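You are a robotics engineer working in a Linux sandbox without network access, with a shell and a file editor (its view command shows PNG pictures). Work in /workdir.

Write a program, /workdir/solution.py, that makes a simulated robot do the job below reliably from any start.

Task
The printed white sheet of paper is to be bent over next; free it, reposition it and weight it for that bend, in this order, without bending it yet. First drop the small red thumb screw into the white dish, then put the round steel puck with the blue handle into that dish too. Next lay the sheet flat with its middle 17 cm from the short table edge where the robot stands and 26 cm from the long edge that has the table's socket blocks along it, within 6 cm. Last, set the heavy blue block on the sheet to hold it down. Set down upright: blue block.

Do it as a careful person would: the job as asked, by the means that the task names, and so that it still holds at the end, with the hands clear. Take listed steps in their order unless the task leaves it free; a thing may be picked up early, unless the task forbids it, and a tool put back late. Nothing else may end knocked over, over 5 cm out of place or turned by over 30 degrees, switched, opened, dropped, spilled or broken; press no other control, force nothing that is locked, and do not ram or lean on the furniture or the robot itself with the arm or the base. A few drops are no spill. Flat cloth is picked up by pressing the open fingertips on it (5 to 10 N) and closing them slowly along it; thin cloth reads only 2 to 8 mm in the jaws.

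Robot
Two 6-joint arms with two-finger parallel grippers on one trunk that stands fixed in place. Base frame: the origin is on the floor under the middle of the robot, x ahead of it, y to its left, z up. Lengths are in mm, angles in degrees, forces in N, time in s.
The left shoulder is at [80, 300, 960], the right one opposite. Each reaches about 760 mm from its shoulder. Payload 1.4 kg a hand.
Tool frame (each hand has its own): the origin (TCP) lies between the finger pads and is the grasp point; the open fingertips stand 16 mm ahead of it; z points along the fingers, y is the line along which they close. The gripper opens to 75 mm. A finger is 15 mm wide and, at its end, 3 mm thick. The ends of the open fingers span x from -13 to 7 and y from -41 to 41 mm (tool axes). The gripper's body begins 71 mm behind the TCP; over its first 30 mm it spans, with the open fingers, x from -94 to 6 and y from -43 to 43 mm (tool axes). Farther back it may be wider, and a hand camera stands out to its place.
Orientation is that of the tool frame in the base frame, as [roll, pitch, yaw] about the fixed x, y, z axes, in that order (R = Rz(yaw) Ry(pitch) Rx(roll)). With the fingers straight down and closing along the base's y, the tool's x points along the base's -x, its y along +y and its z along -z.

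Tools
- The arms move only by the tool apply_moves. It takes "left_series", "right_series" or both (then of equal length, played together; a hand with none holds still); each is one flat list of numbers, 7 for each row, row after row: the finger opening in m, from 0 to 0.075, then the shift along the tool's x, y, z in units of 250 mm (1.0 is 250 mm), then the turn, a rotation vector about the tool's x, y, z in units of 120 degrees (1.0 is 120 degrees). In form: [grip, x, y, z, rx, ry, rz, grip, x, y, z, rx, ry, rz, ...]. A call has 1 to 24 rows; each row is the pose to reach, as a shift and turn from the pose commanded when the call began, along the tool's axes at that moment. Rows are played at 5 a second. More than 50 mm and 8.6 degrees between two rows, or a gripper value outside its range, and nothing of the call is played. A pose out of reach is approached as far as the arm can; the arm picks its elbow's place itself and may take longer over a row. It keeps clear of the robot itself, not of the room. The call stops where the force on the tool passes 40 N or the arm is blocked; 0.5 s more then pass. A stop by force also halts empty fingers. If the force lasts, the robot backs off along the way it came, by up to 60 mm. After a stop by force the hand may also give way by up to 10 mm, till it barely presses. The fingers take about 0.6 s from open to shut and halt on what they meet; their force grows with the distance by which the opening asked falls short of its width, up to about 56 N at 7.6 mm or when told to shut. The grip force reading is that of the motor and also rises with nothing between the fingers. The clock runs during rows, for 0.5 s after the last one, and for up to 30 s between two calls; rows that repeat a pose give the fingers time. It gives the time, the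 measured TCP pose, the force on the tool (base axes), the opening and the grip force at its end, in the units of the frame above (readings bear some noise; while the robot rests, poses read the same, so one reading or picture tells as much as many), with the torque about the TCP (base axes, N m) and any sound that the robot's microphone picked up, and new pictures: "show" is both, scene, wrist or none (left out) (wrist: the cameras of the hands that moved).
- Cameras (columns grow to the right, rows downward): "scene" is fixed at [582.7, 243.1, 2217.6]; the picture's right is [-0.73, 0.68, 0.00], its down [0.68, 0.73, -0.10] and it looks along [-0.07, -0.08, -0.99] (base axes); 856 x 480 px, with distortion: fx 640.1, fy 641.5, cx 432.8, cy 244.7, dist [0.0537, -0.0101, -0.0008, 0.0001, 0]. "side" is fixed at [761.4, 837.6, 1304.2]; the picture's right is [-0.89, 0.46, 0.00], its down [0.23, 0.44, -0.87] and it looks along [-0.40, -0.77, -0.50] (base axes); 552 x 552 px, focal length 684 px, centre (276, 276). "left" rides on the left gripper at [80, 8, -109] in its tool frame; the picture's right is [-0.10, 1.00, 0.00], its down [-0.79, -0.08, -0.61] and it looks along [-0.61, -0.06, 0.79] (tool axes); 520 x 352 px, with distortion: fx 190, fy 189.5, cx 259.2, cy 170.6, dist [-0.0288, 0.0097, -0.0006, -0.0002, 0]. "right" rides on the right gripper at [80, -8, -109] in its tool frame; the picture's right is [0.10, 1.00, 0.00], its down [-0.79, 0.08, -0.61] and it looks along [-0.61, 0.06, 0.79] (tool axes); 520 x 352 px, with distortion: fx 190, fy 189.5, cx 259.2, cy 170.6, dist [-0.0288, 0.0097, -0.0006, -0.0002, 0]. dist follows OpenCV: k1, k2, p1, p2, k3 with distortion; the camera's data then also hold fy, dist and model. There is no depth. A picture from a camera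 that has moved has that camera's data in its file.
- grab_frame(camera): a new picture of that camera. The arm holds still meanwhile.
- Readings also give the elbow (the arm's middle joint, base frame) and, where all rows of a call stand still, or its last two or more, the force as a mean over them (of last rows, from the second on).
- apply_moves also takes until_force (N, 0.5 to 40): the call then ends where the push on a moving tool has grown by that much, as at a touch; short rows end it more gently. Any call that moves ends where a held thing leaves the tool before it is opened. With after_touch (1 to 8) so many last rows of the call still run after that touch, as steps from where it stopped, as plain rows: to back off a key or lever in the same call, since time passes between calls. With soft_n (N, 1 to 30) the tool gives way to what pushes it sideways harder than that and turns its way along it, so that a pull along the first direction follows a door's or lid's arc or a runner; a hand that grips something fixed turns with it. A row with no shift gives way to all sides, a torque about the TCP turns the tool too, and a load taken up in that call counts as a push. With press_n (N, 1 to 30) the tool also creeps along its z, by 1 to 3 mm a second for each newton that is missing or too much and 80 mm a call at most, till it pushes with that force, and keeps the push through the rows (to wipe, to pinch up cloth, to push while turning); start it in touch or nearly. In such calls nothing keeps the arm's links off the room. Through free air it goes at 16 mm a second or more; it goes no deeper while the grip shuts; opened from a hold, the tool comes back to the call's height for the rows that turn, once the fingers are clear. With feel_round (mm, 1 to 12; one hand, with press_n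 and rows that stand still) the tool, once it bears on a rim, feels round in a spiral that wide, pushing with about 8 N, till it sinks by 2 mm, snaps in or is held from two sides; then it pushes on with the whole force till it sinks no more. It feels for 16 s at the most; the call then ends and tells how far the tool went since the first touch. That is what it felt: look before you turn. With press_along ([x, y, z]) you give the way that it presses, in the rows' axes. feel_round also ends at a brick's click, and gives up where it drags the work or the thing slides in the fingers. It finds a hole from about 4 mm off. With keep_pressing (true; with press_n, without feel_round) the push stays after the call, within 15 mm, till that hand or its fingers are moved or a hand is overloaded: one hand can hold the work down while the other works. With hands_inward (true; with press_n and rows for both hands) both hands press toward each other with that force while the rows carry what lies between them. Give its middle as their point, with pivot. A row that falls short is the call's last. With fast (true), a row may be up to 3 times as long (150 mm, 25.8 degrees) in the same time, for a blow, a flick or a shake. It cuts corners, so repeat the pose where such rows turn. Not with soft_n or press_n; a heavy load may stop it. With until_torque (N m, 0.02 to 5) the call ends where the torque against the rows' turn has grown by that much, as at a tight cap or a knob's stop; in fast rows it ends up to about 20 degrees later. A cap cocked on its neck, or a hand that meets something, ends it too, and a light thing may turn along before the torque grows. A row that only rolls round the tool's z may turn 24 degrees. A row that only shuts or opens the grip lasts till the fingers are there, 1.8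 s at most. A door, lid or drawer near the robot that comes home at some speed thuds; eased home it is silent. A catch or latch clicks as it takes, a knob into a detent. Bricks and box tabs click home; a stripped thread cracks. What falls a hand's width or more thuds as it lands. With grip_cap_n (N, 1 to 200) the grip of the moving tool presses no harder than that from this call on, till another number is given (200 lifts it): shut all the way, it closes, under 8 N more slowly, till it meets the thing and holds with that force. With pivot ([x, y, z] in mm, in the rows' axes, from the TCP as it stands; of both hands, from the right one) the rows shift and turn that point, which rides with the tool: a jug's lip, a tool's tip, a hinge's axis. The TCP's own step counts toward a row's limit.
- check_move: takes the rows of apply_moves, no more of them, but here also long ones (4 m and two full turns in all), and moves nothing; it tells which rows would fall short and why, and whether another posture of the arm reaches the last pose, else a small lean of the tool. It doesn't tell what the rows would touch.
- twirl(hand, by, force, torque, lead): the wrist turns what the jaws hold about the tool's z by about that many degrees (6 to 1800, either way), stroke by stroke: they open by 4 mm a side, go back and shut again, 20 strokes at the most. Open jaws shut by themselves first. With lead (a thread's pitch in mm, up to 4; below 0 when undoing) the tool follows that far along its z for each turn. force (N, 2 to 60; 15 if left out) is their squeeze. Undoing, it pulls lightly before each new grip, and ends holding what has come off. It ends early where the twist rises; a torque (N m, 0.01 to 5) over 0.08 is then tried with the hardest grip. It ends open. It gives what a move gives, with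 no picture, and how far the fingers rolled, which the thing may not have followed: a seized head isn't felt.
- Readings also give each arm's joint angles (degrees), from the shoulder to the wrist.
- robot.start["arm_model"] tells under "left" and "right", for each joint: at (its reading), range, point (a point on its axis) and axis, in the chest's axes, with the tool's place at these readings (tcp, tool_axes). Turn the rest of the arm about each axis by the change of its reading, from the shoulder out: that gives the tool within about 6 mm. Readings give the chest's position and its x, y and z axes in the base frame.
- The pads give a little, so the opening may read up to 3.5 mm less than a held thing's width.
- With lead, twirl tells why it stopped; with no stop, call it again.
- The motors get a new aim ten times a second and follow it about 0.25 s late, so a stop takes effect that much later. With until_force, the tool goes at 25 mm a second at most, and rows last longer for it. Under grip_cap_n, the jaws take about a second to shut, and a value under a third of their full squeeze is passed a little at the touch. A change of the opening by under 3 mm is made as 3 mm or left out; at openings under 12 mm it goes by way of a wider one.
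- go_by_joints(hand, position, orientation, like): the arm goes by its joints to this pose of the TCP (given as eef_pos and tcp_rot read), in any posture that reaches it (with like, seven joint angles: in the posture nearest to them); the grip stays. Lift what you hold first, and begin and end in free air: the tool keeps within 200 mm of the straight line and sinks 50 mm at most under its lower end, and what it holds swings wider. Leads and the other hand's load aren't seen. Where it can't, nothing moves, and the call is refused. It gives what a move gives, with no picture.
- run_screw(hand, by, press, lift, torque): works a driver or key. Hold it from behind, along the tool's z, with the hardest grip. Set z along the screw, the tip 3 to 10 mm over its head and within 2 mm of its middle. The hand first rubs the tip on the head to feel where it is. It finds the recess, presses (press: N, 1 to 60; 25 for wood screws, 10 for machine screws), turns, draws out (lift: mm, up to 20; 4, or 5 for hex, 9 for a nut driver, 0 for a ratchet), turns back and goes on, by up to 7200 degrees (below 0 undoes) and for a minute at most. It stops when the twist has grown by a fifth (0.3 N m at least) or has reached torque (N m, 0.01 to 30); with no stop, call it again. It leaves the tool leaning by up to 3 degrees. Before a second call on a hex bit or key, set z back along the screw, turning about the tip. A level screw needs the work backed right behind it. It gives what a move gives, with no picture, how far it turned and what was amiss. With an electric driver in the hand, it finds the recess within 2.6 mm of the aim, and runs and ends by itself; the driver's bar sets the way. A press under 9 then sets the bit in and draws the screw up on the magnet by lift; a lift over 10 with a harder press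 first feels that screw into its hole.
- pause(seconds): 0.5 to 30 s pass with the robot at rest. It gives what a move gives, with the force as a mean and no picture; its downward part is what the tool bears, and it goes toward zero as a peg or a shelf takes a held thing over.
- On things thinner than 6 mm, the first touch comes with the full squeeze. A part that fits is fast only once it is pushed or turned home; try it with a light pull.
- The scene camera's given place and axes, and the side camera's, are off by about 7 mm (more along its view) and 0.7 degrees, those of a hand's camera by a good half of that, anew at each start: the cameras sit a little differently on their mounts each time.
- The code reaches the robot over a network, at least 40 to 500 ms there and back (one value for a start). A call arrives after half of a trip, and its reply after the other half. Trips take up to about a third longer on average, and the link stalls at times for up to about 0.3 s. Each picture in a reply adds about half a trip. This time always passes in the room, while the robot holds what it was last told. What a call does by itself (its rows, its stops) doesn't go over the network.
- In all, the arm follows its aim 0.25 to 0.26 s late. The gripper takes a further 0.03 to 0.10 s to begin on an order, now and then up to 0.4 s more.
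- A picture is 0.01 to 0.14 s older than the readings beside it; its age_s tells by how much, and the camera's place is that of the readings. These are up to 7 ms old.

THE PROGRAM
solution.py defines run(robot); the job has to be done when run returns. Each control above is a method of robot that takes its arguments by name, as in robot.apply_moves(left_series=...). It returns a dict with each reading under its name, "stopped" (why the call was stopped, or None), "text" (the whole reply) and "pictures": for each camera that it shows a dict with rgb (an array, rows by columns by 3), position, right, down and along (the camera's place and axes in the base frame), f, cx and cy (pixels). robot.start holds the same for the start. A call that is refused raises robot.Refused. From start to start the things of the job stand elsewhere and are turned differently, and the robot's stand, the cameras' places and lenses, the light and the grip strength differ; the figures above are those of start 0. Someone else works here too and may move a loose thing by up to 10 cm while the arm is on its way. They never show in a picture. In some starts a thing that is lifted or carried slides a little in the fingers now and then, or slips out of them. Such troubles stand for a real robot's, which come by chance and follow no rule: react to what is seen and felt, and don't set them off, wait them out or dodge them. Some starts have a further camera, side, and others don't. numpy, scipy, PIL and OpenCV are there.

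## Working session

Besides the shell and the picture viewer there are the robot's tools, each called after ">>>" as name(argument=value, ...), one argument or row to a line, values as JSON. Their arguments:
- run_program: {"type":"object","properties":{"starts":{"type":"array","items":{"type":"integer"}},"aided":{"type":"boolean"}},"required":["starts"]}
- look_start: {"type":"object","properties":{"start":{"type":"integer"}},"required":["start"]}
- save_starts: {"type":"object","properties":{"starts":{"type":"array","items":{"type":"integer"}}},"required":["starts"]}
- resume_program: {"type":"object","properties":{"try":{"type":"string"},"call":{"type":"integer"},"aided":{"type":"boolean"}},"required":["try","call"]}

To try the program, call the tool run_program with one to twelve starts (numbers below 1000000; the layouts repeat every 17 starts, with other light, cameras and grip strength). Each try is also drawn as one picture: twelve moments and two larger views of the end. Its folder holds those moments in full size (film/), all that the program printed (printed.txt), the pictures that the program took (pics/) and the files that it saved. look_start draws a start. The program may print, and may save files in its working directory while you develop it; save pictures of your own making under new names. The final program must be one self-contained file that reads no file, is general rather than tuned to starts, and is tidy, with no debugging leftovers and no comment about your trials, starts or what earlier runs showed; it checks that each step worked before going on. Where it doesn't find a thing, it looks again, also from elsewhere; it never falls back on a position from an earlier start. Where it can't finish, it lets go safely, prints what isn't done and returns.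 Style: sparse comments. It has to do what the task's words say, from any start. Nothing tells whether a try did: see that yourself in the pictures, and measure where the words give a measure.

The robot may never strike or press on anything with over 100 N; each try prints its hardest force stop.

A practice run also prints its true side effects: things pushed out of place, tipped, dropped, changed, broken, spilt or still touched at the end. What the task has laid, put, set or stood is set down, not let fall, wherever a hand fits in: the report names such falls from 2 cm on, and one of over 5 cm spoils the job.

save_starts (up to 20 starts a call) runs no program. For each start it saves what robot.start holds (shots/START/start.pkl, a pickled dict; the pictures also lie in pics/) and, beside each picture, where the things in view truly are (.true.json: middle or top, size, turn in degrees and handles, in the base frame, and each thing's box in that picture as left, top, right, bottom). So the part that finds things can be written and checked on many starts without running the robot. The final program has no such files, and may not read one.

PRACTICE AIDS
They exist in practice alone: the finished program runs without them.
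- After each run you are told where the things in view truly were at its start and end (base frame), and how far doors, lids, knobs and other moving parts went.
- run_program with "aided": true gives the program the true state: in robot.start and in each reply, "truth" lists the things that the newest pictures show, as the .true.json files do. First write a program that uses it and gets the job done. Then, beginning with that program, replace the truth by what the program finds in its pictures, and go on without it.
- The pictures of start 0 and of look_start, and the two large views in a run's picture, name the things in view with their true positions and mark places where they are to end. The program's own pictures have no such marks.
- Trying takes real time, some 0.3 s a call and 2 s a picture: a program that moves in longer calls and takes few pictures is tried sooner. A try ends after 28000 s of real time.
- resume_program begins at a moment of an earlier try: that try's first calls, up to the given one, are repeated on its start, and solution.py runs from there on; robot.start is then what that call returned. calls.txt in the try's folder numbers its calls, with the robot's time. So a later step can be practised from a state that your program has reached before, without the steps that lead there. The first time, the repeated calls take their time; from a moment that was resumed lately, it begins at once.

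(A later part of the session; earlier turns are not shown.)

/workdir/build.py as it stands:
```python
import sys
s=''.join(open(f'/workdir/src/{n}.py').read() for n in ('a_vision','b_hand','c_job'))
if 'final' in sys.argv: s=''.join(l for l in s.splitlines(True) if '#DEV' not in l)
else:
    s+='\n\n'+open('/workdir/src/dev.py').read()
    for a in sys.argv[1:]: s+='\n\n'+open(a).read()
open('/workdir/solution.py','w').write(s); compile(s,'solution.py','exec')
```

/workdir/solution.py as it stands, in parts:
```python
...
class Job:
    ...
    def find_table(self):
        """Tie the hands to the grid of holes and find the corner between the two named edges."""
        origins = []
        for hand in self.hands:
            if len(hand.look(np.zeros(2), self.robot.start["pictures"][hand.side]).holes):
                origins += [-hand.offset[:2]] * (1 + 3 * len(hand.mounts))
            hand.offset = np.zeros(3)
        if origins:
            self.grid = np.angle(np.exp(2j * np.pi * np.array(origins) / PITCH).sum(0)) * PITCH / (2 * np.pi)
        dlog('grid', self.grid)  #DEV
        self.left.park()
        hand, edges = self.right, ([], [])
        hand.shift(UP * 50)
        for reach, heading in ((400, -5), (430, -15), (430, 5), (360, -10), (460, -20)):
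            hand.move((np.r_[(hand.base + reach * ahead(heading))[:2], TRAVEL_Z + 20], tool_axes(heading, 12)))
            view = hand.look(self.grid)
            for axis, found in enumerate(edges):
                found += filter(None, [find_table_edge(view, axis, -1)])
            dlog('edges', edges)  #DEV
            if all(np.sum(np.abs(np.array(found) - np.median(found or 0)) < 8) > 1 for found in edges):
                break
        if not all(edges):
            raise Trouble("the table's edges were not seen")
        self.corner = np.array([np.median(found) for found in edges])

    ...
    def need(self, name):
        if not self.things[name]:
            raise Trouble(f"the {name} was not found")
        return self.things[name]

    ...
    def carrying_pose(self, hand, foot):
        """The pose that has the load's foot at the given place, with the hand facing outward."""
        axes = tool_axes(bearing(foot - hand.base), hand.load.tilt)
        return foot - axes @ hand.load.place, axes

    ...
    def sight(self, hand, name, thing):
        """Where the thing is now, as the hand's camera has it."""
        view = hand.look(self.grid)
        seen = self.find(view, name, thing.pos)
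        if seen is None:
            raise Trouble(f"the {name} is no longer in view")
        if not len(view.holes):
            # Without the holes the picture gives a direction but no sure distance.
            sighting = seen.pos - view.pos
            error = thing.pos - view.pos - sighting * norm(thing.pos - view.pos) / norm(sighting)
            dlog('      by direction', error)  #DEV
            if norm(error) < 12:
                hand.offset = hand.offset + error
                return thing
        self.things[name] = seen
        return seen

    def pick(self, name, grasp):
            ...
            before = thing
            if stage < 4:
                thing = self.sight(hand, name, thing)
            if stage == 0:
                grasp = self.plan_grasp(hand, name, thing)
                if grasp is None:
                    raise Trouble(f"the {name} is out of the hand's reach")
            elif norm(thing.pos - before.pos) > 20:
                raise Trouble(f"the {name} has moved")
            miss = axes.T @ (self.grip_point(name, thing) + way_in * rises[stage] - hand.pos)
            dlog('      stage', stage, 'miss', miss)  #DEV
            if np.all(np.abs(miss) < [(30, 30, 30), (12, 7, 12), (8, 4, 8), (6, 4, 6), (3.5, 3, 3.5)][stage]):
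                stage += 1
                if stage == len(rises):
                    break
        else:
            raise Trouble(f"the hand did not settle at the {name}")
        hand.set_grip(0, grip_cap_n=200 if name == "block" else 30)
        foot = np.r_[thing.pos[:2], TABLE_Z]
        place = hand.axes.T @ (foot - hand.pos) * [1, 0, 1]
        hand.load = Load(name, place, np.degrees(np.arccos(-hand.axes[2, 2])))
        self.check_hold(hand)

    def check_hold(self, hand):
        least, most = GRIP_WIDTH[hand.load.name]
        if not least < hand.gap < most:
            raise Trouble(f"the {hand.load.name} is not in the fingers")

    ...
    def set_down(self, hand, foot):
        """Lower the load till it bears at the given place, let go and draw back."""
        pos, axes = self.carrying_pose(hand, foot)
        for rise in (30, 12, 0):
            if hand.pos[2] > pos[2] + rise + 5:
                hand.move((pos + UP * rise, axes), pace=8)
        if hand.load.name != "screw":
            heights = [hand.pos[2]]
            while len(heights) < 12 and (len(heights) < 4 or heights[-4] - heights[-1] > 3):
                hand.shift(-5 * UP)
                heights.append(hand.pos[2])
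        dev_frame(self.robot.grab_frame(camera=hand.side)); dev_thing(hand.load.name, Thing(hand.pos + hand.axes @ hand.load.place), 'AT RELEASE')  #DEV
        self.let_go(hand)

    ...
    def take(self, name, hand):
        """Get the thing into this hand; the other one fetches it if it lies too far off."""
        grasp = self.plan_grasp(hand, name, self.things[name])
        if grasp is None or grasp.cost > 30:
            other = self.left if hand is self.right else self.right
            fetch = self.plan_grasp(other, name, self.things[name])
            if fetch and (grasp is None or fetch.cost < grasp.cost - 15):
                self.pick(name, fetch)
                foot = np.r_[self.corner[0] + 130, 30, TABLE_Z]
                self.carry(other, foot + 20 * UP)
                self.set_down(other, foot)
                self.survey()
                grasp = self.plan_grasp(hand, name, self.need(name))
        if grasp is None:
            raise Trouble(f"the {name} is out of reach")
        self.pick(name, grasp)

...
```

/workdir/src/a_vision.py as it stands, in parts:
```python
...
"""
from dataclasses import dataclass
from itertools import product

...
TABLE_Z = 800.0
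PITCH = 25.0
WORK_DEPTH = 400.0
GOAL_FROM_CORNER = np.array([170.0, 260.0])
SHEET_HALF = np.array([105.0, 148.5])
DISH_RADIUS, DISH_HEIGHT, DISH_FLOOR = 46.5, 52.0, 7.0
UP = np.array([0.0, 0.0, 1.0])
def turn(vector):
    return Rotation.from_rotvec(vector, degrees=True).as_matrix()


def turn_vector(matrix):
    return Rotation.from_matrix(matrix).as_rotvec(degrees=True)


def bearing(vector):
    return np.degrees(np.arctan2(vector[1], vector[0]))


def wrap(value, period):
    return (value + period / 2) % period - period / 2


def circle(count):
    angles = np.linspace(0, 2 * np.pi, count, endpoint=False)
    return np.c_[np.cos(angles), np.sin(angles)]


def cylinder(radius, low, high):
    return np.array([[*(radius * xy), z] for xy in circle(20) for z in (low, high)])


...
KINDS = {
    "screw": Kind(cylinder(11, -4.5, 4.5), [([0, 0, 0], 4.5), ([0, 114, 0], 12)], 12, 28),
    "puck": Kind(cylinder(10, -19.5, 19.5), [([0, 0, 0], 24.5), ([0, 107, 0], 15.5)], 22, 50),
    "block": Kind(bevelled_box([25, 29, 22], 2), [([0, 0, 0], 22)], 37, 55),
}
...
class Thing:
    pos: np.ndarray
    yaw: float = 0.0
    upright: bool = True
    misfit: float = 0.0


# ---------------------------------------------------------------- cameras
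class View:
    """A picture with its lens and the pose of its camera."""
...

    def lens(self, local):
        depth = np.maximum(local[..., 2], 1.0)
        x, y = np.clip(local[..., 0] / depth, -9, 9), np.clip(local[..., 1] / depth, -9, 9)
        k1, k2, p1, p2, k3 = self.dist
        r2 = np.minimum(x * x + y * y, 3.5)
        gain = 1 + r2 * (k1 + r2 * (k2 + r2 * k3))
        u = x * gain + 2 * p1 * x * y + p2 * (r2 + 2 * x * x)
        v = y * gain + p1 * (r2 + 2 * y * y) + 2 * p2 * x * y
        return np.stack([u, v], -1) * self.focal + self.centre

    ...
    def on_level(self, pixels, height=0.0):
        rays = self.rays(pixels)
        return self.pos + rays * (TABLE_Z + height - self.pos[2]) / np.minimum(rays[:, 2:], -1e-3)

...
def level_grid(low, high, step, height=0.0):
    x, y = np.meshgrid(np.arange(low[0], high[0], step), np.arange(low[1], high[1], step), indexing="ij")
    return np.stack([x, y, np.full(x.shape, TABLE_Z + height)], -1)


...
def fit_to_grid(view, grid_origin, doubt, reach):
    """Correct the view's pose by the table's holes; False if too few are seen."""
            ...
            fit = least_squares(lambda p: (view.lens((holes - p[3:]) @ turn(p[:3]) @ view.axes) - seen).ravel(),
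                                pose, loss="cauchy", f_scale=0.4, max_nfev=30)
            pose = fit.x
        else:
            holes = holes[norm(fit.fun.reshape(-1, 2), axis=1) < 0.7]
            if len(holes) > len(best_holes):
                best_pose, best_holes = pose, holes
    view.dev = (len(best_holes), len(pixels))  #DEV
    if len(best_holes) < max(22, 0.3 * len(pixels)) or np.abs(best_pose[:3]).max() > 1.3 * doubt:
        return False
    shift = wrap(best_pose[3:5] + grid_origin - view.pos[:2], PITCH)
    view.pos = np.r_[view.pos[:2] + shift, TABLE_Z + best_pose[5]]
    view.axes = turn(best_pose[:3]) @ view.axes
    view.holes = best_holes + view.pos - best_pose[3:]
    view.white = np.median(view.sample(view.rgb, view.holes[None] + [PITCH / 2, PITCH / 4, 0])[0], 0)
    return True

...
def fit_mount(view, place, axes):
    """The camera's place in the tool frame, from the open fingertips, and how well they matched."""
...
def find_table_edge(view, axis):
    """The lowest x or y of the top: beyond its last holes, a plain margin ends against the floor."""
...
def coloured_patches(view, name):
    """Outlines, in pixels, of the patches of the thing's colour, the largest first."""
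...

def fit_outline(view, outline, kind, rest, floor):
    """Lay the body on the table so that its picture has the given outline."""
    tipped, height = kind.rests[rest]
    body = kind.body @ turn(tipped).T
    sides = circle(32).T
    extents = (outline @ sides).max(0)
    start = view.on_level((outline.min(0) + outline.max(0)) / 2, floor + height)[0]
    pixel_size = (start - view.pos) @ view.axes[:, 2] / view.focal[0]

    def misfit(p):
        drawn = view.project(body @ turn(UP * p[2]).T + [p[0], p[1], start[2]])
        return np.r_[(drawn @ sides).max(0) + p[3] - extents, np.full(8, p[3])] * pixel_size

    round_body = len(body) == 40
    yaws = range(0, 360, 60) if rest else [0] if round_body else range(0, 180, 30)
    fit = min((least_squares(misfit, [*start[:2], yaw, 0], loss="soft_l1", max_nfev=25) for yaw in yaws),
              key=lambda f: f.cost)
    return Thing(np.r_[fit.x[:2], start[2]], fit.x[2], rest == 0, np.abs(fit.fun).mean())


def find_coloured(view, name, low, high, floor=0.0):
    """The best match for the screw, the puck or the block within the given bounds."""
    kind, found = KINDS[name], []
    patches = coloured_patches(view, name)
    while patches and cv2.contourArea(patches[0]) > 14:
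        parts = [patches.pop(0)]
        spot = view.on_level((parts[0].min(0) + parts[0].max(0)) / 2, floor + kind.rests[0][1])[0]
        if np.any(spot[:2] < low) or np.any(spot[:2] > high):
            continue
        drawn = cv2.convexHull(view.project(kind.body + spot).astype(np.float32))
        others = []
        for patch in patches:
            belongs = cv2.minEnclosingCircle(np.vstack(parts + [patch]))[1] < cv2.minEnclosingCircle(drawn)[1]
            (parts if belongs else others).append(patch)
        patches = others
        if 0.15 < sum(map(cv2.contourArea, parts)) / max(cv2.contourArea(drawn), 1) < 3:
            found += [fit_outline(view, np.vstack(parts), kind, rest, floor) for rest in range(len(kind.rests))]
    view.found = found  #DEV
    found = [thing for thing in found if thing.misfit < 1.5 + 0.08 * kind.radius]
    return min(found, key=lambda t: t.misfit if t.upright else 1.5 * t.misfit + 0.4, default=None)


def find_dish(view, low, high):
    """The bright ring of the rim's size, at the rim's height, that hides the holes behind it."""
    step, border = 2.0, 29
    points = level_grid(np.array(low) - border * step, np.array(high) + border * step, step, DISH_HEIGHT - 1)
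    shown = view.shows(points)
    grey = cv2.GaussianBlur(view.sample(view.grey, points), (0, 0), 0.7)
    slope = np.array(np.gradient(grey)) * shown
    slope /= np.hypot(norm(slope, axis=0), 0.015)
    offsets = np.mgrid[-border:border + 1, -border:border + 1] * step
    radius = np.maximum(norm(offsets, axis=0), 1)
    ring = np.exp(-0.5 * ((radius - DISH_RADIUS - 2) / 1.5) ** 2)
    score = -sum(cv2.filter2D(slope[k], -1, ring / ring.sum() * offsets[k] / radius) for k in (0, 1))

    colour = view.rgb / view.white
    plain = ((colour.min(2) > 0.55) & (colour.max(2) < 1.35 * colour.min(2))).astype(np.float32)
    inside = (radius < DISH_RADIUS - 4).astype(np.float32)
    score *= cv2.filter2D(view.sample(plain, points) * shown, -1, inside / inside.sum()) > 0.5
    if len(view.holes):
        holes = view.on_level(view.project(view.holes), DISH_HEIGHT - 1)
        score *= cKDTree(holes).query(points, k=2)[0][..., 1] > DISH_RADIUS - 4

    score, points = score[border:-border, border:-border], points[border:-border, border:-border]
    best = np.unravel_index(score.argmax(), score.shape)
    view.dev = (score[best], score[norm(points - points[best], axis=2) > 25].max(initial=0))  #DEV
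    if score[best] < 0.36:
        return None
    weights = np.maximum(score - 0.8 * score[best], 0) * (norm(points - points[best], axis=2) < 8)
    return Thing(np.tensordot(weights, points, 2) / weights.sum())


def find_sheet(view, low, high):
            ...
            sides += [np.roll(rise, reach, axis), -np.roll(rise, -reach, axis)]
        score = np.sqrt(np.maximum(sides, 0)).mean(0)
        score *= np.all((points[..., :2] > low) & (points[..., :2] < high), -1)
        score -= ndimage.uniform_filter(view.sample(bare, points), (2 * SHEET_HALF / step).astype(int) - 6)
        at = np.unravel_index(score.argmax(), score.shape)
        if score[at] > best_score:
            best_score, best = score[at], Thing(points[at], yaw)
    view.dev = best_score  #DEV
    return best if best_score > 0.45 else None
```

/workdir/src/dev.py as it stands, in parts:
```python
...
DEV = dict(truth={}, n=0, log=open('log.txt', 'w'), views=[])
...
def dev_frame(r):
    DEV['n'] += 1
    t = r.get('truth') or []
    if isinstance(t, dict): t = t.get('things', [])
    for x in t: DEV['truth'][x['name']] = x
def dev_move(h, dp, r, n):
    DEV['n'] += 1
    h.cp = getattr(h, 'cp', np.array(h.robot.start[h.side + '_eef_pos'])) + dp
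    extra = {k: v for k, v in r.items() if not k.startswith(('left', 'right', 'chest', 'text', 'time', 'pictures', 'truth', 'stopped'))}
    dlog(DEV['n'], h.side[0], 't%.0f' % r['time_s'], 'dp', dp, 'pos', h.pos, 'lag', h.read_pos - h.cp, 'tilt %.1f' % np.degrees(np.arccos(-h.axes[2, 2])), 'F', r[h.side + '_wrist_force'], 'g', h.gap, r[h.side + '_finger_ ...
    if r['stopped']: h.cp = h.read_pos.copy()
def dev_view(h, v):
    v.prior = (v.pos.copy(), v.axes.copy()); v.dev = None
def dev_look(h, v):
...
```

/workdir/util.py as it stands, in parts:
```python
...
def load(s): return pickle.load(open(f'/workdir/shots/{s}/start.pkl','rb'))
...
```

```bash
cd /workdir && cat > src/b_hand.py <<'E'

# ---------------------------------------------------------------- the hands

OPEN = 75.0
TRAVEL_Z = TABLE_Z + 120
ARM_STRETCH = 500.0
JOINT_GIVE = np.array([0.7, 0.7, 0.7, 0.7, 5.7, 5.7, 5.7]) / 1000   # degrees per N mm
FAULT_SPREAD = np.array([1.5, 1.5, 1.5, 2.5, 5, 3, 3, 20, 20, 20])  # seven joints, then a fixed shift
LOOK_SPREAD = np.array([2.5, 2.5, 2, 0.5, 0.5, 0.5])


class Trouble(Exception):
    """A step did not go as planned."""


@dataclass
class Load:
    name: str
    place: np.ndarray   # the middle of its foot, in the tool frame
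    tilt: float
    origin: np.ndarray


def tool_axes(heading, tilt):
    """Fingers down, then tilted up toward the heading; they close along a level line."""
    return turn(UP * heading) @ turn([0, -tilt, 0]) @ np.diag([-1.0, 1.0, -1.0])


def ahead(heading):
    return turn(UP * heading)[:, 0]


def hand_outline(gap):
    """Points on the underside of the fingers, the body and the camera, in the tool frame."""
    finger = [(6, 3, 16), (-12, 3, 16), (6, 8, -10), (-30, 6, -8), (6, 15, -35), (-55, 10, -35),
              (6, 24, -55), (-95, 8, -50)]
    points = [(x, side * (gap / 2 + y), z) for x, y, z in finger for side in (-1, 1)]
    points += [(x, y, z) for x, z in ((88, -106), (104, -122)) for y in (-20, 20)]
    return np.array(points + [(6, 0, -60), (45, 0, -118), (-145, 0, -135)], float)


class Hand:
    """One arm; pos and axes are its readings, corrected by what its camera has seen."""

    def __init__(self, robot, side):
        self.robot, self.side = robot, side
        self.model = {key: np.array(value) for key, value in robot.start["arm_model"][side].items()}
        self.joints = self.model["point"] + robot.start["chest position"]
        self.base = np.r_[self.joints[0, :2], self.joints[1, 2]]
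        self.grip, self.load = OPEN, None
        self.read(robot.start)
        self.aim_pos, self.aim_axes = self.read_pos, self.read_axes
        view = View(robot.start["pictures"][side])
        self.camera_place = self.read_axes.T @ (view.pos - self.read_pos)
        self.camera_axes = self.read_axes.T @ view.axes
        self.mounts = []
        self.normal, self.evidence = np.diag(FAULT_SPREAD ** -2.0), np.zeros(len(FAULT_SPREAD))
        self.trim = np.zeros(6)
        self.learn(np.zeros(6), slice(0, 3))

    # ------------------------------------------------------------ where it is

    def read(self, reply):
        self.read_pos = np.array(reply[f"{self.side}_eef_pos"], float)
        self.read_axes = Rotation.from_euler("xyz", reply[f"{self.side}_tcp_rot"], degrees=True).as_matrix()
        self.gap = reply[f"{self.side}_finger_gap"]
        self.angles = reply[f"{self.side}_joint angles"]  #DEV
        rotation, shift, columns = np.eye(3), np.zeros(3), []
        for axis, point, angle in zip(self.model["axis"], self.joints, reply[f"{self.side}_joint angles"] - self.model["at"]):
            hinge, place = rotation @ axis, rotation @ point + shift
            columns.append(np.r_[np.radians(np.cross(hinge, self.read_pos - place)), hinge])
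            rotation = rotation @ turn(axis * angle)
            shift = place - rotation @ point
        self.jacobian = np.array(columns).T
        self.fault_effects = np.c_[self.jacobian, np.eye(6, 3)]

    def learn(self, error, rows):
        """Explain these rows of the readings' error, with all earlier ones, by faults of the joints."""
        effects = (self.fault_effects / LOOK_SPREAD[:, None])[rows]
        self.normal += effects.T @ effects
        self.evidence += effects.T @ (error / LOOK_SPREAD)[rows]
        self.faults = np.linalg.solve(self.normal, self.evidence)

    @property
    def error(self):
        return self.fault_effects @ self.faults + self.trim

    @property
    def pos(self):
        return self.read_pos + self.error[:3]

    @property
    def axes(self):
        return turn(self.error[3:]) @ self.read_axes

    @property
    def heading(self):
        return bearing(self.axes[:, 1]) - 90

    @property
    def foot(self):
        return self.pos + self.axes @ self.load.place

    @property
    def mount(self):
        return np.median(self.mounts, 0) if self.mounts else self.camera_place

    def measure(self, picture, grid_origin):
        """The picture as a view and, where it shows the holes, the readings' error up to whole holes."""
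        view = View(picture)
        if self.gap > OPEN - 1:
            mount, score = fit_mount(view, self.camera_place, self.camera_axes)
            if score > 0.8:
                self.mounts.append(mount)
        view.pos, view.axes = self.pos + self.axes @ self.mount, self.axes @ self.camera_axes
        dev_view(self, view)  #DEV
        if not any(fit_to_grid(view, grid_origin, doubt, 450) for doubt in (4, 11)):
            return view, None
        axes = view.axes @ self.camera_axes.T
        return view, np.r_[view.pos - axes @ self.mount - self.read_pos, turn_vector(axes @ self.read_axes.T)]

    def look(self, grid_origin, picture=None):
        if picture is None:
            reply = self.robot.grab_frame(camera=self.side)
            picture = reply["pictures"][self.side]
            dev_frame(reply)  #DEV
        view, error = self.measure(picture, grid_origin)
        before = self.error  #DEV
        if error is not None:
            self.learn(error, slice(2, 6))
            step = whole_holes((self.error - error)[:3])
            view.shift(step)
            error[:3] += step
            self.learn(error, slice(0, 2))
            self.trim += error - self.error
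        dev_look(self, view, before)  #DEV
        return view

    def stretch(self, pos, axes):
        """Distance from shoulder to wrist at this pose; infinite if the wrist cannot take it."""
        axes = axes @ self.axes.T @ self.read_axes
        centre = pos - self.error[:3] + axes @ [-44.5, 0, -166] - self.base
        outward = ahead(bearing(centre))
        along = np.array([axes[:, 2] @ outward, axes[2, 2]])
        wrist = np.array([centre @ outward - 20, centre[2]]) - 74 * along / norm(along)
        distance = norm(wrist)
        forearm = bearing(wrist) - np.degrees(np.arccos(min(distance / 516, 1))) - 14
        if abs(forearm - bearing(along)) > 82 or abs(wrap(bearing(axes[:, 1]) - 90 - bearing(outward), 360)) > 100:
            return np.inf
        return distance

    # ------------------------------------------------------------ moving

    def move(self, *poses, grip=None, pace=30.0, hold=0, **options):
        """Go through the (position, axes) poses at up to `pace` mm a row.

        The motors' aim keeps its present lead over the arm, which is what bears a load.
        """
        self.grip = self.grip if grip is None else grip
        stops = [(self.pos, self.axes), *poses]
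        places = np.array([np.r_[pos - self.pos, turn_vector(axes @ self.axes.T)] for pos, axes in stops])
        legs = np.diff(places, axis=0)
        times = np.r_[0, np.cumsum(np.maximum(norm(legs[:, :3], axis=1) / pace, norm(legs[:, 3:], axis=1) / 6) + 1e-6)]
        count = int(np.ceil(times[-1]))
        speeds = np.r_[0.3, 0.7, np.ones(count - 2), 0.7, 0.3] if count > 1 else np.ones(2)
        moments = np.r_[np.cumsum(speeds) / speeds.sum(), np.ones(hold)] * times[-1]
        lead, lead_turn = self.aim_pos - self.read_pos, turn_vector(self.aim_axes @ self.read_axes.T)
        aims = []
        for row in np.array([np.interp(moments, times, column) for column in places.T]).T:
            pos = self.read_pos + row[:3]
            swing = turn(UP * (bearing(pos - self.base) - bearing(self.read_pos - self.base)))
            aims.append((pos + swing @ lead, turn(swing @ lead_turn) @ turn(row[3:]) @ self.read_axes))
        for first in range(0, len(aims), 24):
            self.play(aims[first:first + 24], options)

    def play(self, aims, options):
        series = []
        for pos, axes in aims:
            series += [self.grip / 1000, *(self.aim_axes.T @ (pos - self.aim_pos) / 250),
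                       *(turn_vector(self.aim_axes.T @ axes) / 120)]
        reply = self.robot.apply_moves(**{f"{self.side}_series": [float(v) for v in series]}, **options)
        self.read(reply)
        step = aims[-1][0] - self.aim_pos  #DEV
        self.aim_pos, self.aim_axes = aims[-1]
        dev_move(self, step, reply)  #DEV
        if reply["stopped"]:
            self.aim_pos, self.aim_axes = self.read_pos, self.read_axes
            raise Trouble(f"the {self.side} arm stopped: {reply['stopped']}")

    def shift(self, vector, **options):
        self.move((self.pos + vector, self.axes), **options)

    def set_grip(self, gap, **options):
        self.shift(np.zeros(3), grip=min(gap, OPEN), hold=3, **options)

    def exert(self, force):
        """Lead the soft joints by as much as makes the tool push with this much more force."""
        lead = self.jacobian @ (JOINT_GIVE * (force @ np.degrees(self.jacobian[:3])))
        self.move((self.pos + lead[:3], turn(lead[3:]) @ self.axes), pace=12)

    def relax(self):
        """Take the aim back to where the arm is, so that it neither pushes nor springs."""
        self.move((self.pos + self.read_pos - self.aim_pos, self.read_axes @ self.aim_axes.T @ self.axes), pace=10)

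    def mark_slack(self):
        """Note that the arm hangs free, so that its aim is where it reads."""
        self.aim_pos = self.read_pos
        if norm(turn_vector(self.aim_axes @ self.read_axes.T)) > 3:
            self.aim_axes = self.read_axes

    def lower(self, depth):
        """Sink in small steps; True where something holds the hand up within this depth."""
        start, axes, slack = self.pos, self.axes, 14.0
        while self.pos[2] > start[2] - depth:
            height = self.pos[2]
            self.move((np.r_[(start[:2] + self.pos[:2]) / 2, height - 5], axes))
            sunk = height - self.pos[2]
            slack = 7.0 if sunk > 3.5 else slack - 5 + sunk
            if slack < 0:
                return True
        return False

    def park(self):
        """Up, and out to the side of the table."""
        heading = 50 * np.sign(self.base[1])
        home = np.r_[(self.base + 340 * ahead(heading))[:2], TRAVEL_Z + 20]
        if norm(self.pos - home) > 40:
            self.mark_slack()
            inward = -ahead(bearing(self.pos - self.base))
            above = self.pos + (UP + 0.25 * inward) * max(home[2] - self.pos[2], 0)
            self.move((above, self.axes), (home, tool_axes(heading, 15)), pace=40)
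            self.trim = np.zeros(6)
E
python3 - <<'E'
s=open('/workdir/src/a_vision.py').read()
s=s.replace('''def circle(count):''','''def whole_holes(vector):
    return np.r_[np.round(vector[:2] / PITCH) * PITCH, 0]


def circle(count):''')
s=s.replace('''    def lens(self, local):''','''    def shift(self, step):
        self.pos, self.holes = self.pos + step, self.holes + step

    def lens(self, local):''')
s=s.replace("max(22, 0.3 * len(pixels))","max(22, 0.15 * len(pixels))")
s=s.replace('''    misfit: float = 0.0
''','''    misfit: float = 0.0
    in_dish: bool = False
''')
s=s.replace('''def find_dish(view, low, high):''','''def find_in_dish(view, name, dish):
    """The screw or the puck, where its colour shows through the dish's opening."""
    for outline in coloured_patches(view, name):
        middle = (outline.min(0) + outline.max(0)) / 2
        if cv2.contourArea(outline) > 8 and norm(view.on_level(middle, DISH_HEIGHT)[0] - dish.pos) < DISH_RADIUS:
            return Thing(view.on_level(middle, DISH_FLOOR + KINDS[name].rests[0][1])[0], in_dish=True)
    return None


def find_dish(view, low, high):''')
s=s.replace("DISH_FLOOR = 46.5, 52.0, 7.0","DISH_FLOOR = 46.5, 52.0, 4.0")
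s=s.replace("def fit_outline(view, outline, kind, rest, floor):","def fit_outline(view, outline, kind, rest):")
s=s.replace("floor + height)[0]","height)[0]").replace("low, high, floor=0.0):","low, high):").replace("floor + kind.rests","kind.rests").replace("kind, rest, floor) for","kind, rest) for")
open('/workdir/src/a_vision.py','w').write(s)
E
grep -n floor src/a_vision.py
```

```text
247:    """The lowest x or y of the top: beyond its last holes, a plain margin ends against the floor."""
```

```bash
cd /workdir && cat > src/c_job.py <<'E'

# ---------------------------------------------------------------- the job

NAMES = ("sheet", "dish", "screw", "puck", "block")
STEPS = ("drop the thumb screw into the dish", "put the puck into the dish",
         "lay the sheet in its place", "set the block upright on the sheet")
GRIP_HEIGHT = {"screw": 29.0, "puck": 35.0, "block": 28.0}
GRIP_WIDTH = {"screw": (1.5, 30), "puck": (14, 46), "block": (44, 62)}
OPENING = {"screw": 46.0, "puck": 50.0, "block": OPEN}
WEIGHT = {"screw": 0.0, "puck": 0.7, "block": 8.0}
CARRY_HEIGHT = 26.0


@dataclass
class Grasp:
    hand: Hand
    heading: float
    tilt: float
    cost: float


def clearance(points, obstacles):
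    """Distance from each point to the nearest of the upright cylinders (x, y, radius, top)."""
    beside = norm(points[:, None, :2] - obstacles[:, :2], axis=2) - obstacles[:, 2]
    return np.maximum(beside, points[:, None, 2] - obstacles[:, 3]).min(1, initial=np.inf)


def off_sheet(points, sheet):
    """How far the points lie outside the sheet's outline; negative on it."""
    local = (points - sheet.pos) @ turn(UP * sheet.yaw)
    return (np.abs(local[..., :2]) - SHEET_HALF).max(-1)


def at_height(pos, height):
    return np.r_[pos[:2], TABLE_Z + height]


class Job:
    def __init__(self, robot):
        self.robot = robot
        self.left, self.right = self.hands = Hand(robot, "left"), Hand(robot, "right")
        self.grid, self.scene_step = np.zeros(2), np.zeros(3)
        self.corner = None
        self.things = dict.fromkeys(NAMES)
        self.hints = {}
        self.slides = 0
        self.done = 0

    # ------------------------------------------------------------ looking

    def tie_to_grid(self):
        """Find where the holes lie from the hands' first pictures, and return these as views."""
        pictures, phases = self.robot.start["pictures"], np.zeros(2, complex)
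        for hand in self.hands:
            error = hand.measure(pictures[hand.side], np.zeros(2))[1]
            if error is not None:
                phases += np.exp(-2j * np.pi * error[:2] / PITCH) * (4 if hand.mounts else 1)
        self.grid = np.angle(phases) * PITCH / (2 * np.pi)
        dlog('grid', self.grid)  #DEV
        return [hand.look(self.grid, pictures[hand.side]) for hand in self.hands]

    def find_corner(self, views):
        """The corner between the robot's edge and the socket edge, which runs along its right."""
        for reach, heading in ((400, -15), (400, -5), (340, -10), (340, -22), (430, 5)):
            self.right.hover(self.right.base + reach * ahead(heading))
            views.append(self.right.look(self.grid))
            edges = [np.array([*filter(None, (find_table_edge(view, axis) for view in views))]) for axis in (0, 1)]
            dlog('edges', edges)  #DEV
            if all(len(found) and np.sum(np.abs(found - np.median(found)) < 8) > 1 for found in edges):
                self.corner = np.array([np.median(found) for found in edges])
                return
        raise Trouble("the table's edges were not seen")

    @property
    def goal(self):
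        return at_height(self.corner + GOAL_FROM_CORNER, 0)

    def find(self, view, name, near=None, within=150.0):
        inset = {"sheet": 60, "dish": 30}.get(name, 0)
        low, high = self.corner + inset, self.corner + WORK_AREA - inset
        if near is not None:
            low, high = np.maximum(low, near[:2] - within), np.minimum(high, near[:2] + within)
        if name in KINDS:
            dish = name != "block" and self.things["dish"]
            thing = dish and find_in_dish(view, name, dish) or find_coloured(view, name, low, high)
        else:
            thing = (find_dish if name == "dish" else find_sheet)(view, low, high)
        dev_thing(name, thing, '' if name in KINDS else np.array(view.dev) * 100)  #DEV
        return thing

    def survey(self):
        """Find all things anew from overhead, with the arms out of the way."""
        for hand in self.hands:
            hand.park()
        reply = self.robot.grab_frame(camera="scene")
        dev_frame(reply)  #DEV
        view = View(reply["pictures"]["scene"])
        fit_to_grid(view, self.grid, 3, 2000)
        view.shift(self.scene_step)
        dev_look(None, view)  #DEV
        screw = self.things["screw"]
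        for name in NAMES:
            self.things[name] = self.find(view, name)
        puck = self.things["puck"]
        if screw and screw.in_dish and puck and puck.in_dish:
            self.things["screw"] = self.things["screw"] or screw  # the puck can cover it

    def need(self, name):
        """The thing as surveyed, or else as the hands' cameras find it."""
        spots = [at_height(self.corner + offset, 0) for offset in product((90, 230), (220, 420, 560, 760))]
        if name in self.hints:
            spots = sorted([self.hints[name], *spots], key=lambda spot: norm(spot - self.hints[name]))
        while not self.things[name]:
            if not spots:
                raise Trouble(f"the {name} was not found")
            spot = spots.pop(0)
            hand = self.engage(self.nearest_hand(spot))
            hand.hover(spot - 50 * ahead(bearing(spot - hand.base)))
            view = hand.look(self.grid)
            for missing in NAMES:
                self.things[missing] = self.things[missing] or self.find(view, missing, spot, 200)
        self.hints[name] = self.things[name].pos
        return self.things[name]

    def align_scene(self, view):
        """The holes place the overhead camera only up to whole holes; things seen by both settle that."""
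        gaps = []
        for name in KINDS:
            known = self.things[name]
            seen = known and not known.in_dish and self.find(view, name, known.pos, 40)
            if seen and norm(wrap(seen.pos - known.pos, PITCH)[:2]) < 8:
                gaps.append(whole_holes(seen.pos - known.pos))
        if len(gaps) > 1 and not np.ptp(gaps, axis=0).any():
            self.scene_step = self.scene_step + gaps[0]
            for thing in filter(None, self.things.values()):
                thing.pos = thing.pos + gaps[0]

    def sight(self, hand, name):
        """Measure the thing's place again from just above it."""
        view = hand.look(self.grid)
        if len(view.holes) and not hand.load:
            self.align_scene(view)
        known = self.things[name]
        seen = self.find(view, name, known.pos, 10) or self.find(view, name, known.pos, 35)
        if seen is None:
            raise Trouble(f"the {name} is no longer where it was")
        self.things[name] = seen
        return seen

    def steer(self, hand, name):
        """From close by a picture gives a sure direction but no sure distance: trim the hand by it."""
        view, known = hand.look(self.grid), self.things[name]
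        seen = self.find(view, name, known.pos, 40)
        if seen:
            expected, sighted = known.pos - view.pos, seen.pos - view.pos
            error = expected - sighted * norm(expected) / norm(sighted)
            dlog('      by direction', error)  #DEV
        if not seen or norm(error) > 12 or norm(seen.pos - known.pos) > 25:
            raise Trouble(f"the {name} has moved")
        hand.trim[:3] += error

    # ------------------------------------------------------------ planning

    def nearest_hand(self, place):
        return min(self.hands, key=lambda hand: norm(place - hand.base))

    def other(self, hand):
        return self.left if hand is self.right else self.right

    def engage(self, hand):
        self.other(hand).park()
        return hand

    def obstacles(self, but=None):
        sizes = {name: (kind.radius, kind.height) for name, kind in KINDS.items()}
        sizes["dish"] = (DISH_RADIUS + 2, DISH_HEIGHT)
        rows = [[*thing.pos[:2], radius, TABLE_Z + height + 15 * thing.in_dish]
                for name, (radius, height) in sizes.items() if name != but and (thing := self.things[name])]
        return np.reshape(rows, (-1, 4))

    def off_sheets_way(self, points):
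        sheet = self.things["sheet"]
        return np.min([off_sheet(points - share * (self.goal - sheet.pos), sheet) for share in (0, 0.5, 1)], 0)

    def free_spot(self, name):
        """A clear place on the table that both hands reach."""
        spots = level_grid(self.corner + [90, 200], self.corner + [260, 760], 10).reshape(-1, 3)
        cost = np.max([norm(spots - hand.base, axis=1) for hand in self.hands], 0)
        for hand, share in product(self.hands, (0, 0.15, 0.3)):
            under_hand = spots + share * (at_height(hand.base, 0) - spots)
            cost += 5 * np.maximum(50 - clearance(under_hand, self.obstacles(name)) + 15 * (share == 0), 0)
        if name == "block":
            cost += 20 * np.maximum(58 - self.off_sheets_way(spots), 0)
        return spots[cost.argmin()]

    def grip_point(self, name):
        thing = self.things[name]
        return at_height(thing.pos, GRIP_HEIGHT[name] if thing.upright else 21)

    def plan_grasp(self, hand, name):
        """The hand's best way to take the thing; its cost is infinite if it is out of reach."""
        thing, point = self.things[name], self.grip_point(name)
        outward = bearing(point - hand.base)
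        if name == "block":
            choices = [(thing.yaw + 90 * k, 0 if k % 2 else 8) for k in range(4)]
        elif thing.upright:
            choices = [(outward + swing, 0) for swing in range(-40, 41, 10)]
        else:
            choices = [(thing.yaw + swing + flip, abs(swing)) for swing in (-20, -10, 0, 10, 20) for flip in (0, 180)]
        obstacles, grasps = self.obstacles(name), [Grasp(hand, 0, 0, np.inf)]
        for (heading, cost), tilt in product(choices, range(0, 55, 2)):
            heading = outward + wrap(heading - outward, 360)
            axes = tool_axes(heading, tilt)
            stretch = hand.stretch(point, axes)
            if stretch > ARM_STRETCH + 12:
                continue
            outline = hand_outline(OPENING[name]) @ axes.T + point
            way_in = np.vstack([outline + (UP - 0.6 * ahead(heading)) * rise for rise in (0, 15, 30, 45)])
            cost += 0.1 * abs(heading - outward) + 0.3 * abs(tilt - 25) + 2 * max(tilt - 42, 0)
            cost += 0.03 * max(stretch - ARM_STRETCH + 25, 0) ** 2
            cost += 0.3 * max(20 - clearance(way_in, obstacles).min(), 0) ** 2
            grasps.append(Grasp(hand, heading, tilt, cost))
        return min(grasps, key=lambda grasp: grasp.cost)

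    # ------------------------------------------------------------ handling

    def approach(self, name, grasp):
        """Come down on the thing at a slant, stage by stage, looking at each stage."""
        hand = self.engage(grasp.hand)
        stages = [(TRAVEL_Z - self.grip_point(name)[2], (30, 30, 30)), (50, (12, 7, 12)), (22, (8, 4, 8)),
                  (7, (6, 4, 6)), (0, (3.5, 3, 3.5))]
        for _ in range(15):
            rise, tolerance = stages[0]
            above = (UP - 0.6 * ahead(grasp.heading)) * rise
            pose = self.grip_point(name) + above, tool_axes(grasp.heading, grasp.tilt)
            if rise > 60:
                hand.move(pose, grip=OPEN, pace=40)
                self.sight(hand, name)
                grasp = self.plan_grasp(hand, name)
                if grasp.cost == np.inf:
                    raise Trouble(f"the {name} is out of the {hand.side} hand's reach")
            else:
                hand.move(pose, grip=OPENING[name], pace=14)
                if rise:
                    self.steer(hand, name)
            miss = hand.axes.T @ (self.grip_point(name) + above - hand.pos)
            dlog('      rise %.0f' % rise, 'miss', miss, 'plan %.0f %.0f %.0f' % (grasp.heading, grasp.tilt, grasp.cost))  #DEV
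            if np.all(np.abs(miss) < tolerance) and abs(wrap(grasp.heading - hand.heading, 360)) < 15:
                stages.pop(0)
                if not stages:
                    return
        raise Trouble(f"the hand did not settle at the {name}")

    def pick(self, name, grasp):
        dlog('PICK', name, grasp.hand.side, grasp.heading, grasp.tilt, grasp.cost)  #DEV
        hand = grasp.hand
        self.approach(name, grasp)
        hand.mark_slack()
        hand.set_grip(0, grip_cap_n=200 if name == "block" else 30)
        foot = at_height(self.things[name].pos, 0)
        place = hand.axes.T @ (foot - hand.pos) * [1, 0, 1]
        hand.load = Load(name, place, np.degrees(np.arccos(-hand.axes[2, 2])), foot)
        self.check_hold(hand)
        lifted = hand.pos + CARRY_HEIGHT * UP, hand.axes
        hand.exert((WEIGHT[name] + 2) * UP)
        for _ in range(5):
            hand.move(lifted, pace=10)
            self.check_hold(hand)
            if hand.pos[2] > lifted[0][2] - 8:
                return
        raise Trouble(f"the {name} did not come up")

    def holds(self, hand):
        least, most = GRIP_WIDTH[hand.load.name]
        return least < hand.gap < most

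    def check_hold(self, hand):
        if not self.holds(hand):
            raise Trouble(f"the {hand.load.name} is not in the fingers")

    def carrying_pose(self, hand, foot):
        """The pose that has the load's foot at the given place, with the hand facing outward."""
        axes = tool_axes(bearing(foot - hand.base), hand.load.tilt)
        return foot - axes @ hand.load.place, axes

    def carry(self, hand, foot):
        """Take the load's foot to the given place, no higher than its way demands."""
        load, start, heading = hand.load, hand.foot, hand.heading
        obstacles, kind = self.obstacles(load.name), KINDS[load.name]
        shares = np.linspace(0, 1, int(norm(foot - start) / 15) + 2)
        feet = start + shares[:, None] * (foot - start)
        feet[1:-1, 2] = TABLE_Z + CARRY_HEIGHT
        turns = [tool_axes(heading + share * wrap(bearing(foot - hand.base) - heading, 360), load.tilt)
                 for share in shares]
        for place, axes in zip(feet[1:], turns[1:]):
            outline = np.vstack([(hand_outline(hand.gap) - load.place) @ axes.T, cylinder(kind.radius, 0, 20)])
            while clearance(outline + place, obstacles).min() < 20:
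                place[2] += 3
        feet[:, 2] = (feet[:, 2] - 1.5 * norm(feet[:, None, :2] - feet[:, :2], axis=2)).max(1)
        hand.move(*[(place - axes @ load.place, axes) for place, axes in zip(feet, turns)], pace=20)
        self.check_hold(hand)

    def bring_down(self, hand, foot, gap=10.0):
        """Lower the load to `gap` over the place, then on till something bears it."""
        for rise in (gap + 22, gap):
            if hand.foot[2] > foot[2] + rise + 5:
                hand.move(self.carrying_pose(hand, foot + rise * UP), pace=10)
        self.check_hold(hand)
        if not hand.lower(hand.foot[2] - foot[2] + 20):
            raise Trouble(f"nothing bears the {hand.load.name}")
        hand.relax()

    def let_go(self, hand):
        dev_frame(self.robot.grab_frame(camera=hand.side)); dev_thing(hand.load.name, Thing(hand.foot), 'AT RELEASE')  #DEV
        self.hints[hand.load.name] = hand.foot
        hand.set_grip(hand.gap + (25 if hand.load.name == "block" else 16))
        hand.load = None
        hand.shift(UP * 55 - hand.axes[:, 2] * 20, pace=12)

    def set_down(self, hand, foot):
        self.carry(hand, foot + CARRY_HEIGHT * UP)
        self.bring_down(hand, foot)
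        self.let_go(hand)

    def take(self, name, hand):
        """Pick the thing up with this hand; False if the other one first had to bring it nearer."""
        grasp, fetch = self.plan_grasp(hand, name), self.plan_grasp(self.other(hand), name)
        spot = self.free_spot(name)
        if grasp.cost > fetch.cost + 30 and norm(spot - self.things[name].pos) > 50:
            self.pick(name, fetch)
            self.set_down(fetch.hand, spot)
            return False
        if grasp.cost == np.inf:
            raise Trouble(f"the {name} is out of reach")
        self.pick(name, grasp)
        return True

    def recover(self):
        """Put back what is still held, open the fingers and withdraw."""
        for hand in self.hands:
            with suppress(Trouble, self.robot.Refused):
                if hand.load and self.holds(hand):
                    self.set_down(hand, hand.load.origin)
            with suppress(Trouble, self.robot.Refused):
                if hand.load and self.holds(hand):
                    hand.lower(hand.foot[2] - TABLE_Z + 20)
                    hand.relax()
            with suppress(Trouble, self.robot.Refused):
                if hand.load:
                    self.let_go(hand)
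                hand.park()

    # ------------------------------------------------------------ the steps

    def put_in_dish(self, name):
        """The screw goes to the far side of the floor, and the puck beside its upright stem."""
        hand = self.nearest_hand(self.things["dish"].pos)
        if not self.take(name, hand):
            return
        dish, screw = self.things["dish"], self.things["screw"]
        outward = ahead(bearing(dish.pos - hand.base))
        aside = 15 * outward
        if name == "puck":
            away = (dish.pos - screw.pos) * [1, 1, 0] - outward
            aside = away / norm(away) * np.clip(29 - norm(away), 9, 17)
        self.carry(hand, dish.pos + 24 * UP - 25 * outward)
        foot = at_height(self.sight(hand, "dish").pos + aside, DISH_FLOOR)
        hand.move(self.carrying_pose(hand, foot + (DISH_HEIGHT + 6) * UP), pace=12)
        self.bring_down(hand, foot, 18 if name == "puck" else 12)
        self.let_go(hand)

    def place_sheet(self):
        """Press the fingertips on the sheet ahead of its middle and draw it along, flat."""
        sheet, block = self.things["sheet"], self.need("block")
        if self.off_sheets_way(block.pos) < (42 if self.slides else 20):
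            grasp = min((self.plan_grasp(hand, "block") for hand in self.hands), key=lambda g: g.cost)
            self.pick("block", grasp)
            return self.set_down(grasp.hand, self.free_spot("block"))
        hand, way = self.engage(self.nearest_hand(self.goal)), self.goal - sheet.pos
        spot = sheet.pos + 60 * way / norm(way)
        spot -= ahead(bearing(spot - hand.base)) * max(norm((spot - hand.base)[:2]) - 600, 0)
        heading = bearing(spot + way / 2 - hand.base)
        tilt = next((tilt for tilt in range(16, 44, 2)
                     if all(hand.stretch(end + 16 * UP, tool_axes(heading, tilt)) < 480 for end in (spot, spot + way))), 44)
        axes = tool_axes(heading, tilt)
        touch = spot - axes @ [6, 0, 16]
        hand.move((np.r_[(touch - 50 * ahead(heading))[:2], TRAVEL_Z], axes), grip=OPEN, pace=40)
        view = hand.look(self.grid)
        self.find(view, "sheet", sheet.pos, 120)  #DEV
        for rise in (40, 10):
            hand.move((touch + rise * UP, axes), grip=50, pace=14)
        hand.mark_slack()
        if not hand.lower(30):
            raise Trouble("the fingertips did not meet the sheet")
        end = hand.pos + way, hand.axes
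        hand.exert(-4 * UP)
        self.slides += 1
        self.hints["sheet"] = self.goal
        for _ in range(2):
            if norm(end[0] - hand.pos) > 8:
                hand.move(end, pace=10)
        hand.relax()
        hand.exert(3 * UP)
        hand.shift(40 * UP, pace=12)

    def weight_sheet(self):
        sheet = self.things["sheet"]
        hand = self.nearest_hand(sheet.pos)
        if self.take("block", hand):
            self.set_down(hand, sheet.pos)

    def advance(self):
        """See how far the job has got and work on the first step that does not hold; True if all do."""
        self.survey()
        self.need("dish")
        for self.done, name in enumerate(("screw", "puck")):
            if not self.need(name).in_dish:
                return partial(self.put_in_dish, name)
        self.done = 2
        sheet, block = self.need("sheet"), self.need("block")
        weighted = off_sheet(block.pos, sheet) < -50
        if norm(sheet.pos - self.goal) > (45 if weighted else 25):
            return self.place_sheet
        self.done = 3
        if not weighted:
            return self.weight_sheet
        self.done = 4
        return None


def run(robot):
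    job = Job(robot)
    views = job.tie_to_grid()
    for rounds_left in reversed(range(20)):
        try:
            if job.corner is None:
                job.find_corner(views)
            step = job.advance()
            if not step or not rounds_left:
                break
            step()
        except (Trouble, robot.Refused) as trouble:
            print(f"Trouble: {trouble}")
            dlog('TROUBLE', trouble)  #DEV
            job.recover()
    job.recover()
    print("Not done: " + "; ".join(STEPS[job.done:]) if STEPS[job.done:] else "The job is done.")
E
python3 - <<'E'
s=open('/workdir/src/a_vision.py').read()
s=s.replace("from dataclasses import dataclass\n","from contextlib import suppress\nfrom dataclasses import dataclass\nfrom functools import partial\n")
s=s.replace("WORK_DEPTH = 400.0","WORK_AREA = np.array([400.0, 950.0])")
s=s.replace("best_score > 0.45","best_score > 0.62")
open('/workdir/src/a_vision.py','w').write(s)
s=open('/workdir/src/b_hand.py').read()
s=s.replace('''    def park(self):''','''    def hover(self, place):
        """High over the place, or as near to it as the wrist allows, for a look at the table."""
        heading, reach = bearing(place - self.base), np.clip(norm((place - self.base)[:2]), 330, 470)
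        pos = np.r_[(self.base + reach * ahead(heading))[:2], TRAVEL_Z + 25]
        self.move((np.r_[self.pos[:2], pos[2]], self.axes), (pos, tool_axes(heading, 12)), grip=OPEN, pace=40)

    def park(self):''')
open('/workdir/src/b_hand.py','w').write(s)
E
cat > src/dev.py <<'E'
import pickle, copy
np.set_printoptions(precision=1, suppress=True, linewidth=250)
NM = dict(screw='thumb screw', puck='polishing puck', block='riser block', dish='porcelain dish', sheet='data sheet')
DEV = dict(truth={}, n=0, log=open('log.txt', 'w'), views=[], pics=0)
def dlog(*a):
    import re
    s = ' '.join(map(str, a)); lead = len(s) - len(s.lstrip())
    print(' ' * min(lead, 3) + re.sub(r' +', ' ', s.strip()).replace('[ ', '[').replace(' ]', ']'), file=DEV['log'], flush=True)
def dev_frame(r):
    DEV['n'] += 1; DEV['pics'] += 1
    t = r.get('truth') or []
    if isinstance(t, dict): t = t.get('things', [])
    for x in t: DEV['truth'][x['name']] = x
def dev_move(h, dp, r):
    DEV['n'] += 1
    extra = {k: v for k, v in r.items() if not k.startswith(('left', 'right', 'chest', 'text', 'time', 'pictures', 'truth', 'stopped'))}
    text = [l for l in r['text'].splitlines() if not l.startswith(('left_', 'right_', 'chest', 'time'))]
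    dlog(DEV['n'], h.side[0], 't%.0f' % r['time_s'], 'dp', dp, 'pos', h.pos, 'lag', h.read_pos - h.aim_pos, '%.1f' % norm(turn_vector(h.aim_axes @ h.read_axes.T)), 'tilt %.1f' % np.degrees(np.arccos(-h.axes[2, 2])), 'Fz', r[h.side + '_wrist_force'][2], 'g', h.gap, 'el %.0f' % h.angles[3], r['stopped'] or '', extra or '', text or '')
def dev_view(h, v):
    v.prior = (v.pos.copy(), v.axes.copy()); v.dev = None
def dev_look(h, v, before=None):
    DEV['views'].append(dict(n=DEV['n'], pic=DEV['pics'], side=h.side if h else 'scene', prior=getattr(v, 'prior', None), pos=v.pos.copy(), axes=v.axes.copy(), white=v.white, holes=v.holes, truth=copy.deepcopy(DEV['truth']), tcp=h and (h.pos, h.axes), read=h and (h.read_pos, h.read_axes), load=h and h.load and h.load.name, jac=h and h.jacobian, error=h and h.error, gap=h and h.gap))
    pickle.dump(DEV['views'], open('views.pkl', 'wb'))
    if h: dlog(DEV['n'], 'look p%d' % DEV['pics'], v.dev, 'OK' if len(v.holes) else 'no', 'err', h.error, 'innov', h.error - before, 'm', len(h.mounts))
    else: dlog(DEV['n'], 'SCENE p%d' % DEV['pics'], len(v.holes))
def dev_thing(name, t, tag=''):
    T = DEV['truth'].get(NM[name])
    if DEV['views']: DEV['views'][-1].setdefault('asked', []).append(name)
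    if t is None: return dlog('     ', tag, name, 'NONE', T and T['centre'])
    dlog('     ', tag, name, t.pos, 'yaw %.0f' % t.yaw if name in ('sheet', 'block') or not t.upright else '', 'IN' if t.in_dish else '' if t.upright else 'LYING', 'mis %.1f' % t.misfit if t.misfit else '', *(('err', t.pos[:2] - T['centre'][:2], 'z', np.array(T.get('foot_top_z', 0)), 'tilt', T.get('tilt'), T.get('yaw') if name == 'block' else '') if T else ()))
E
python3 build.py
```

```text
(no output)
```

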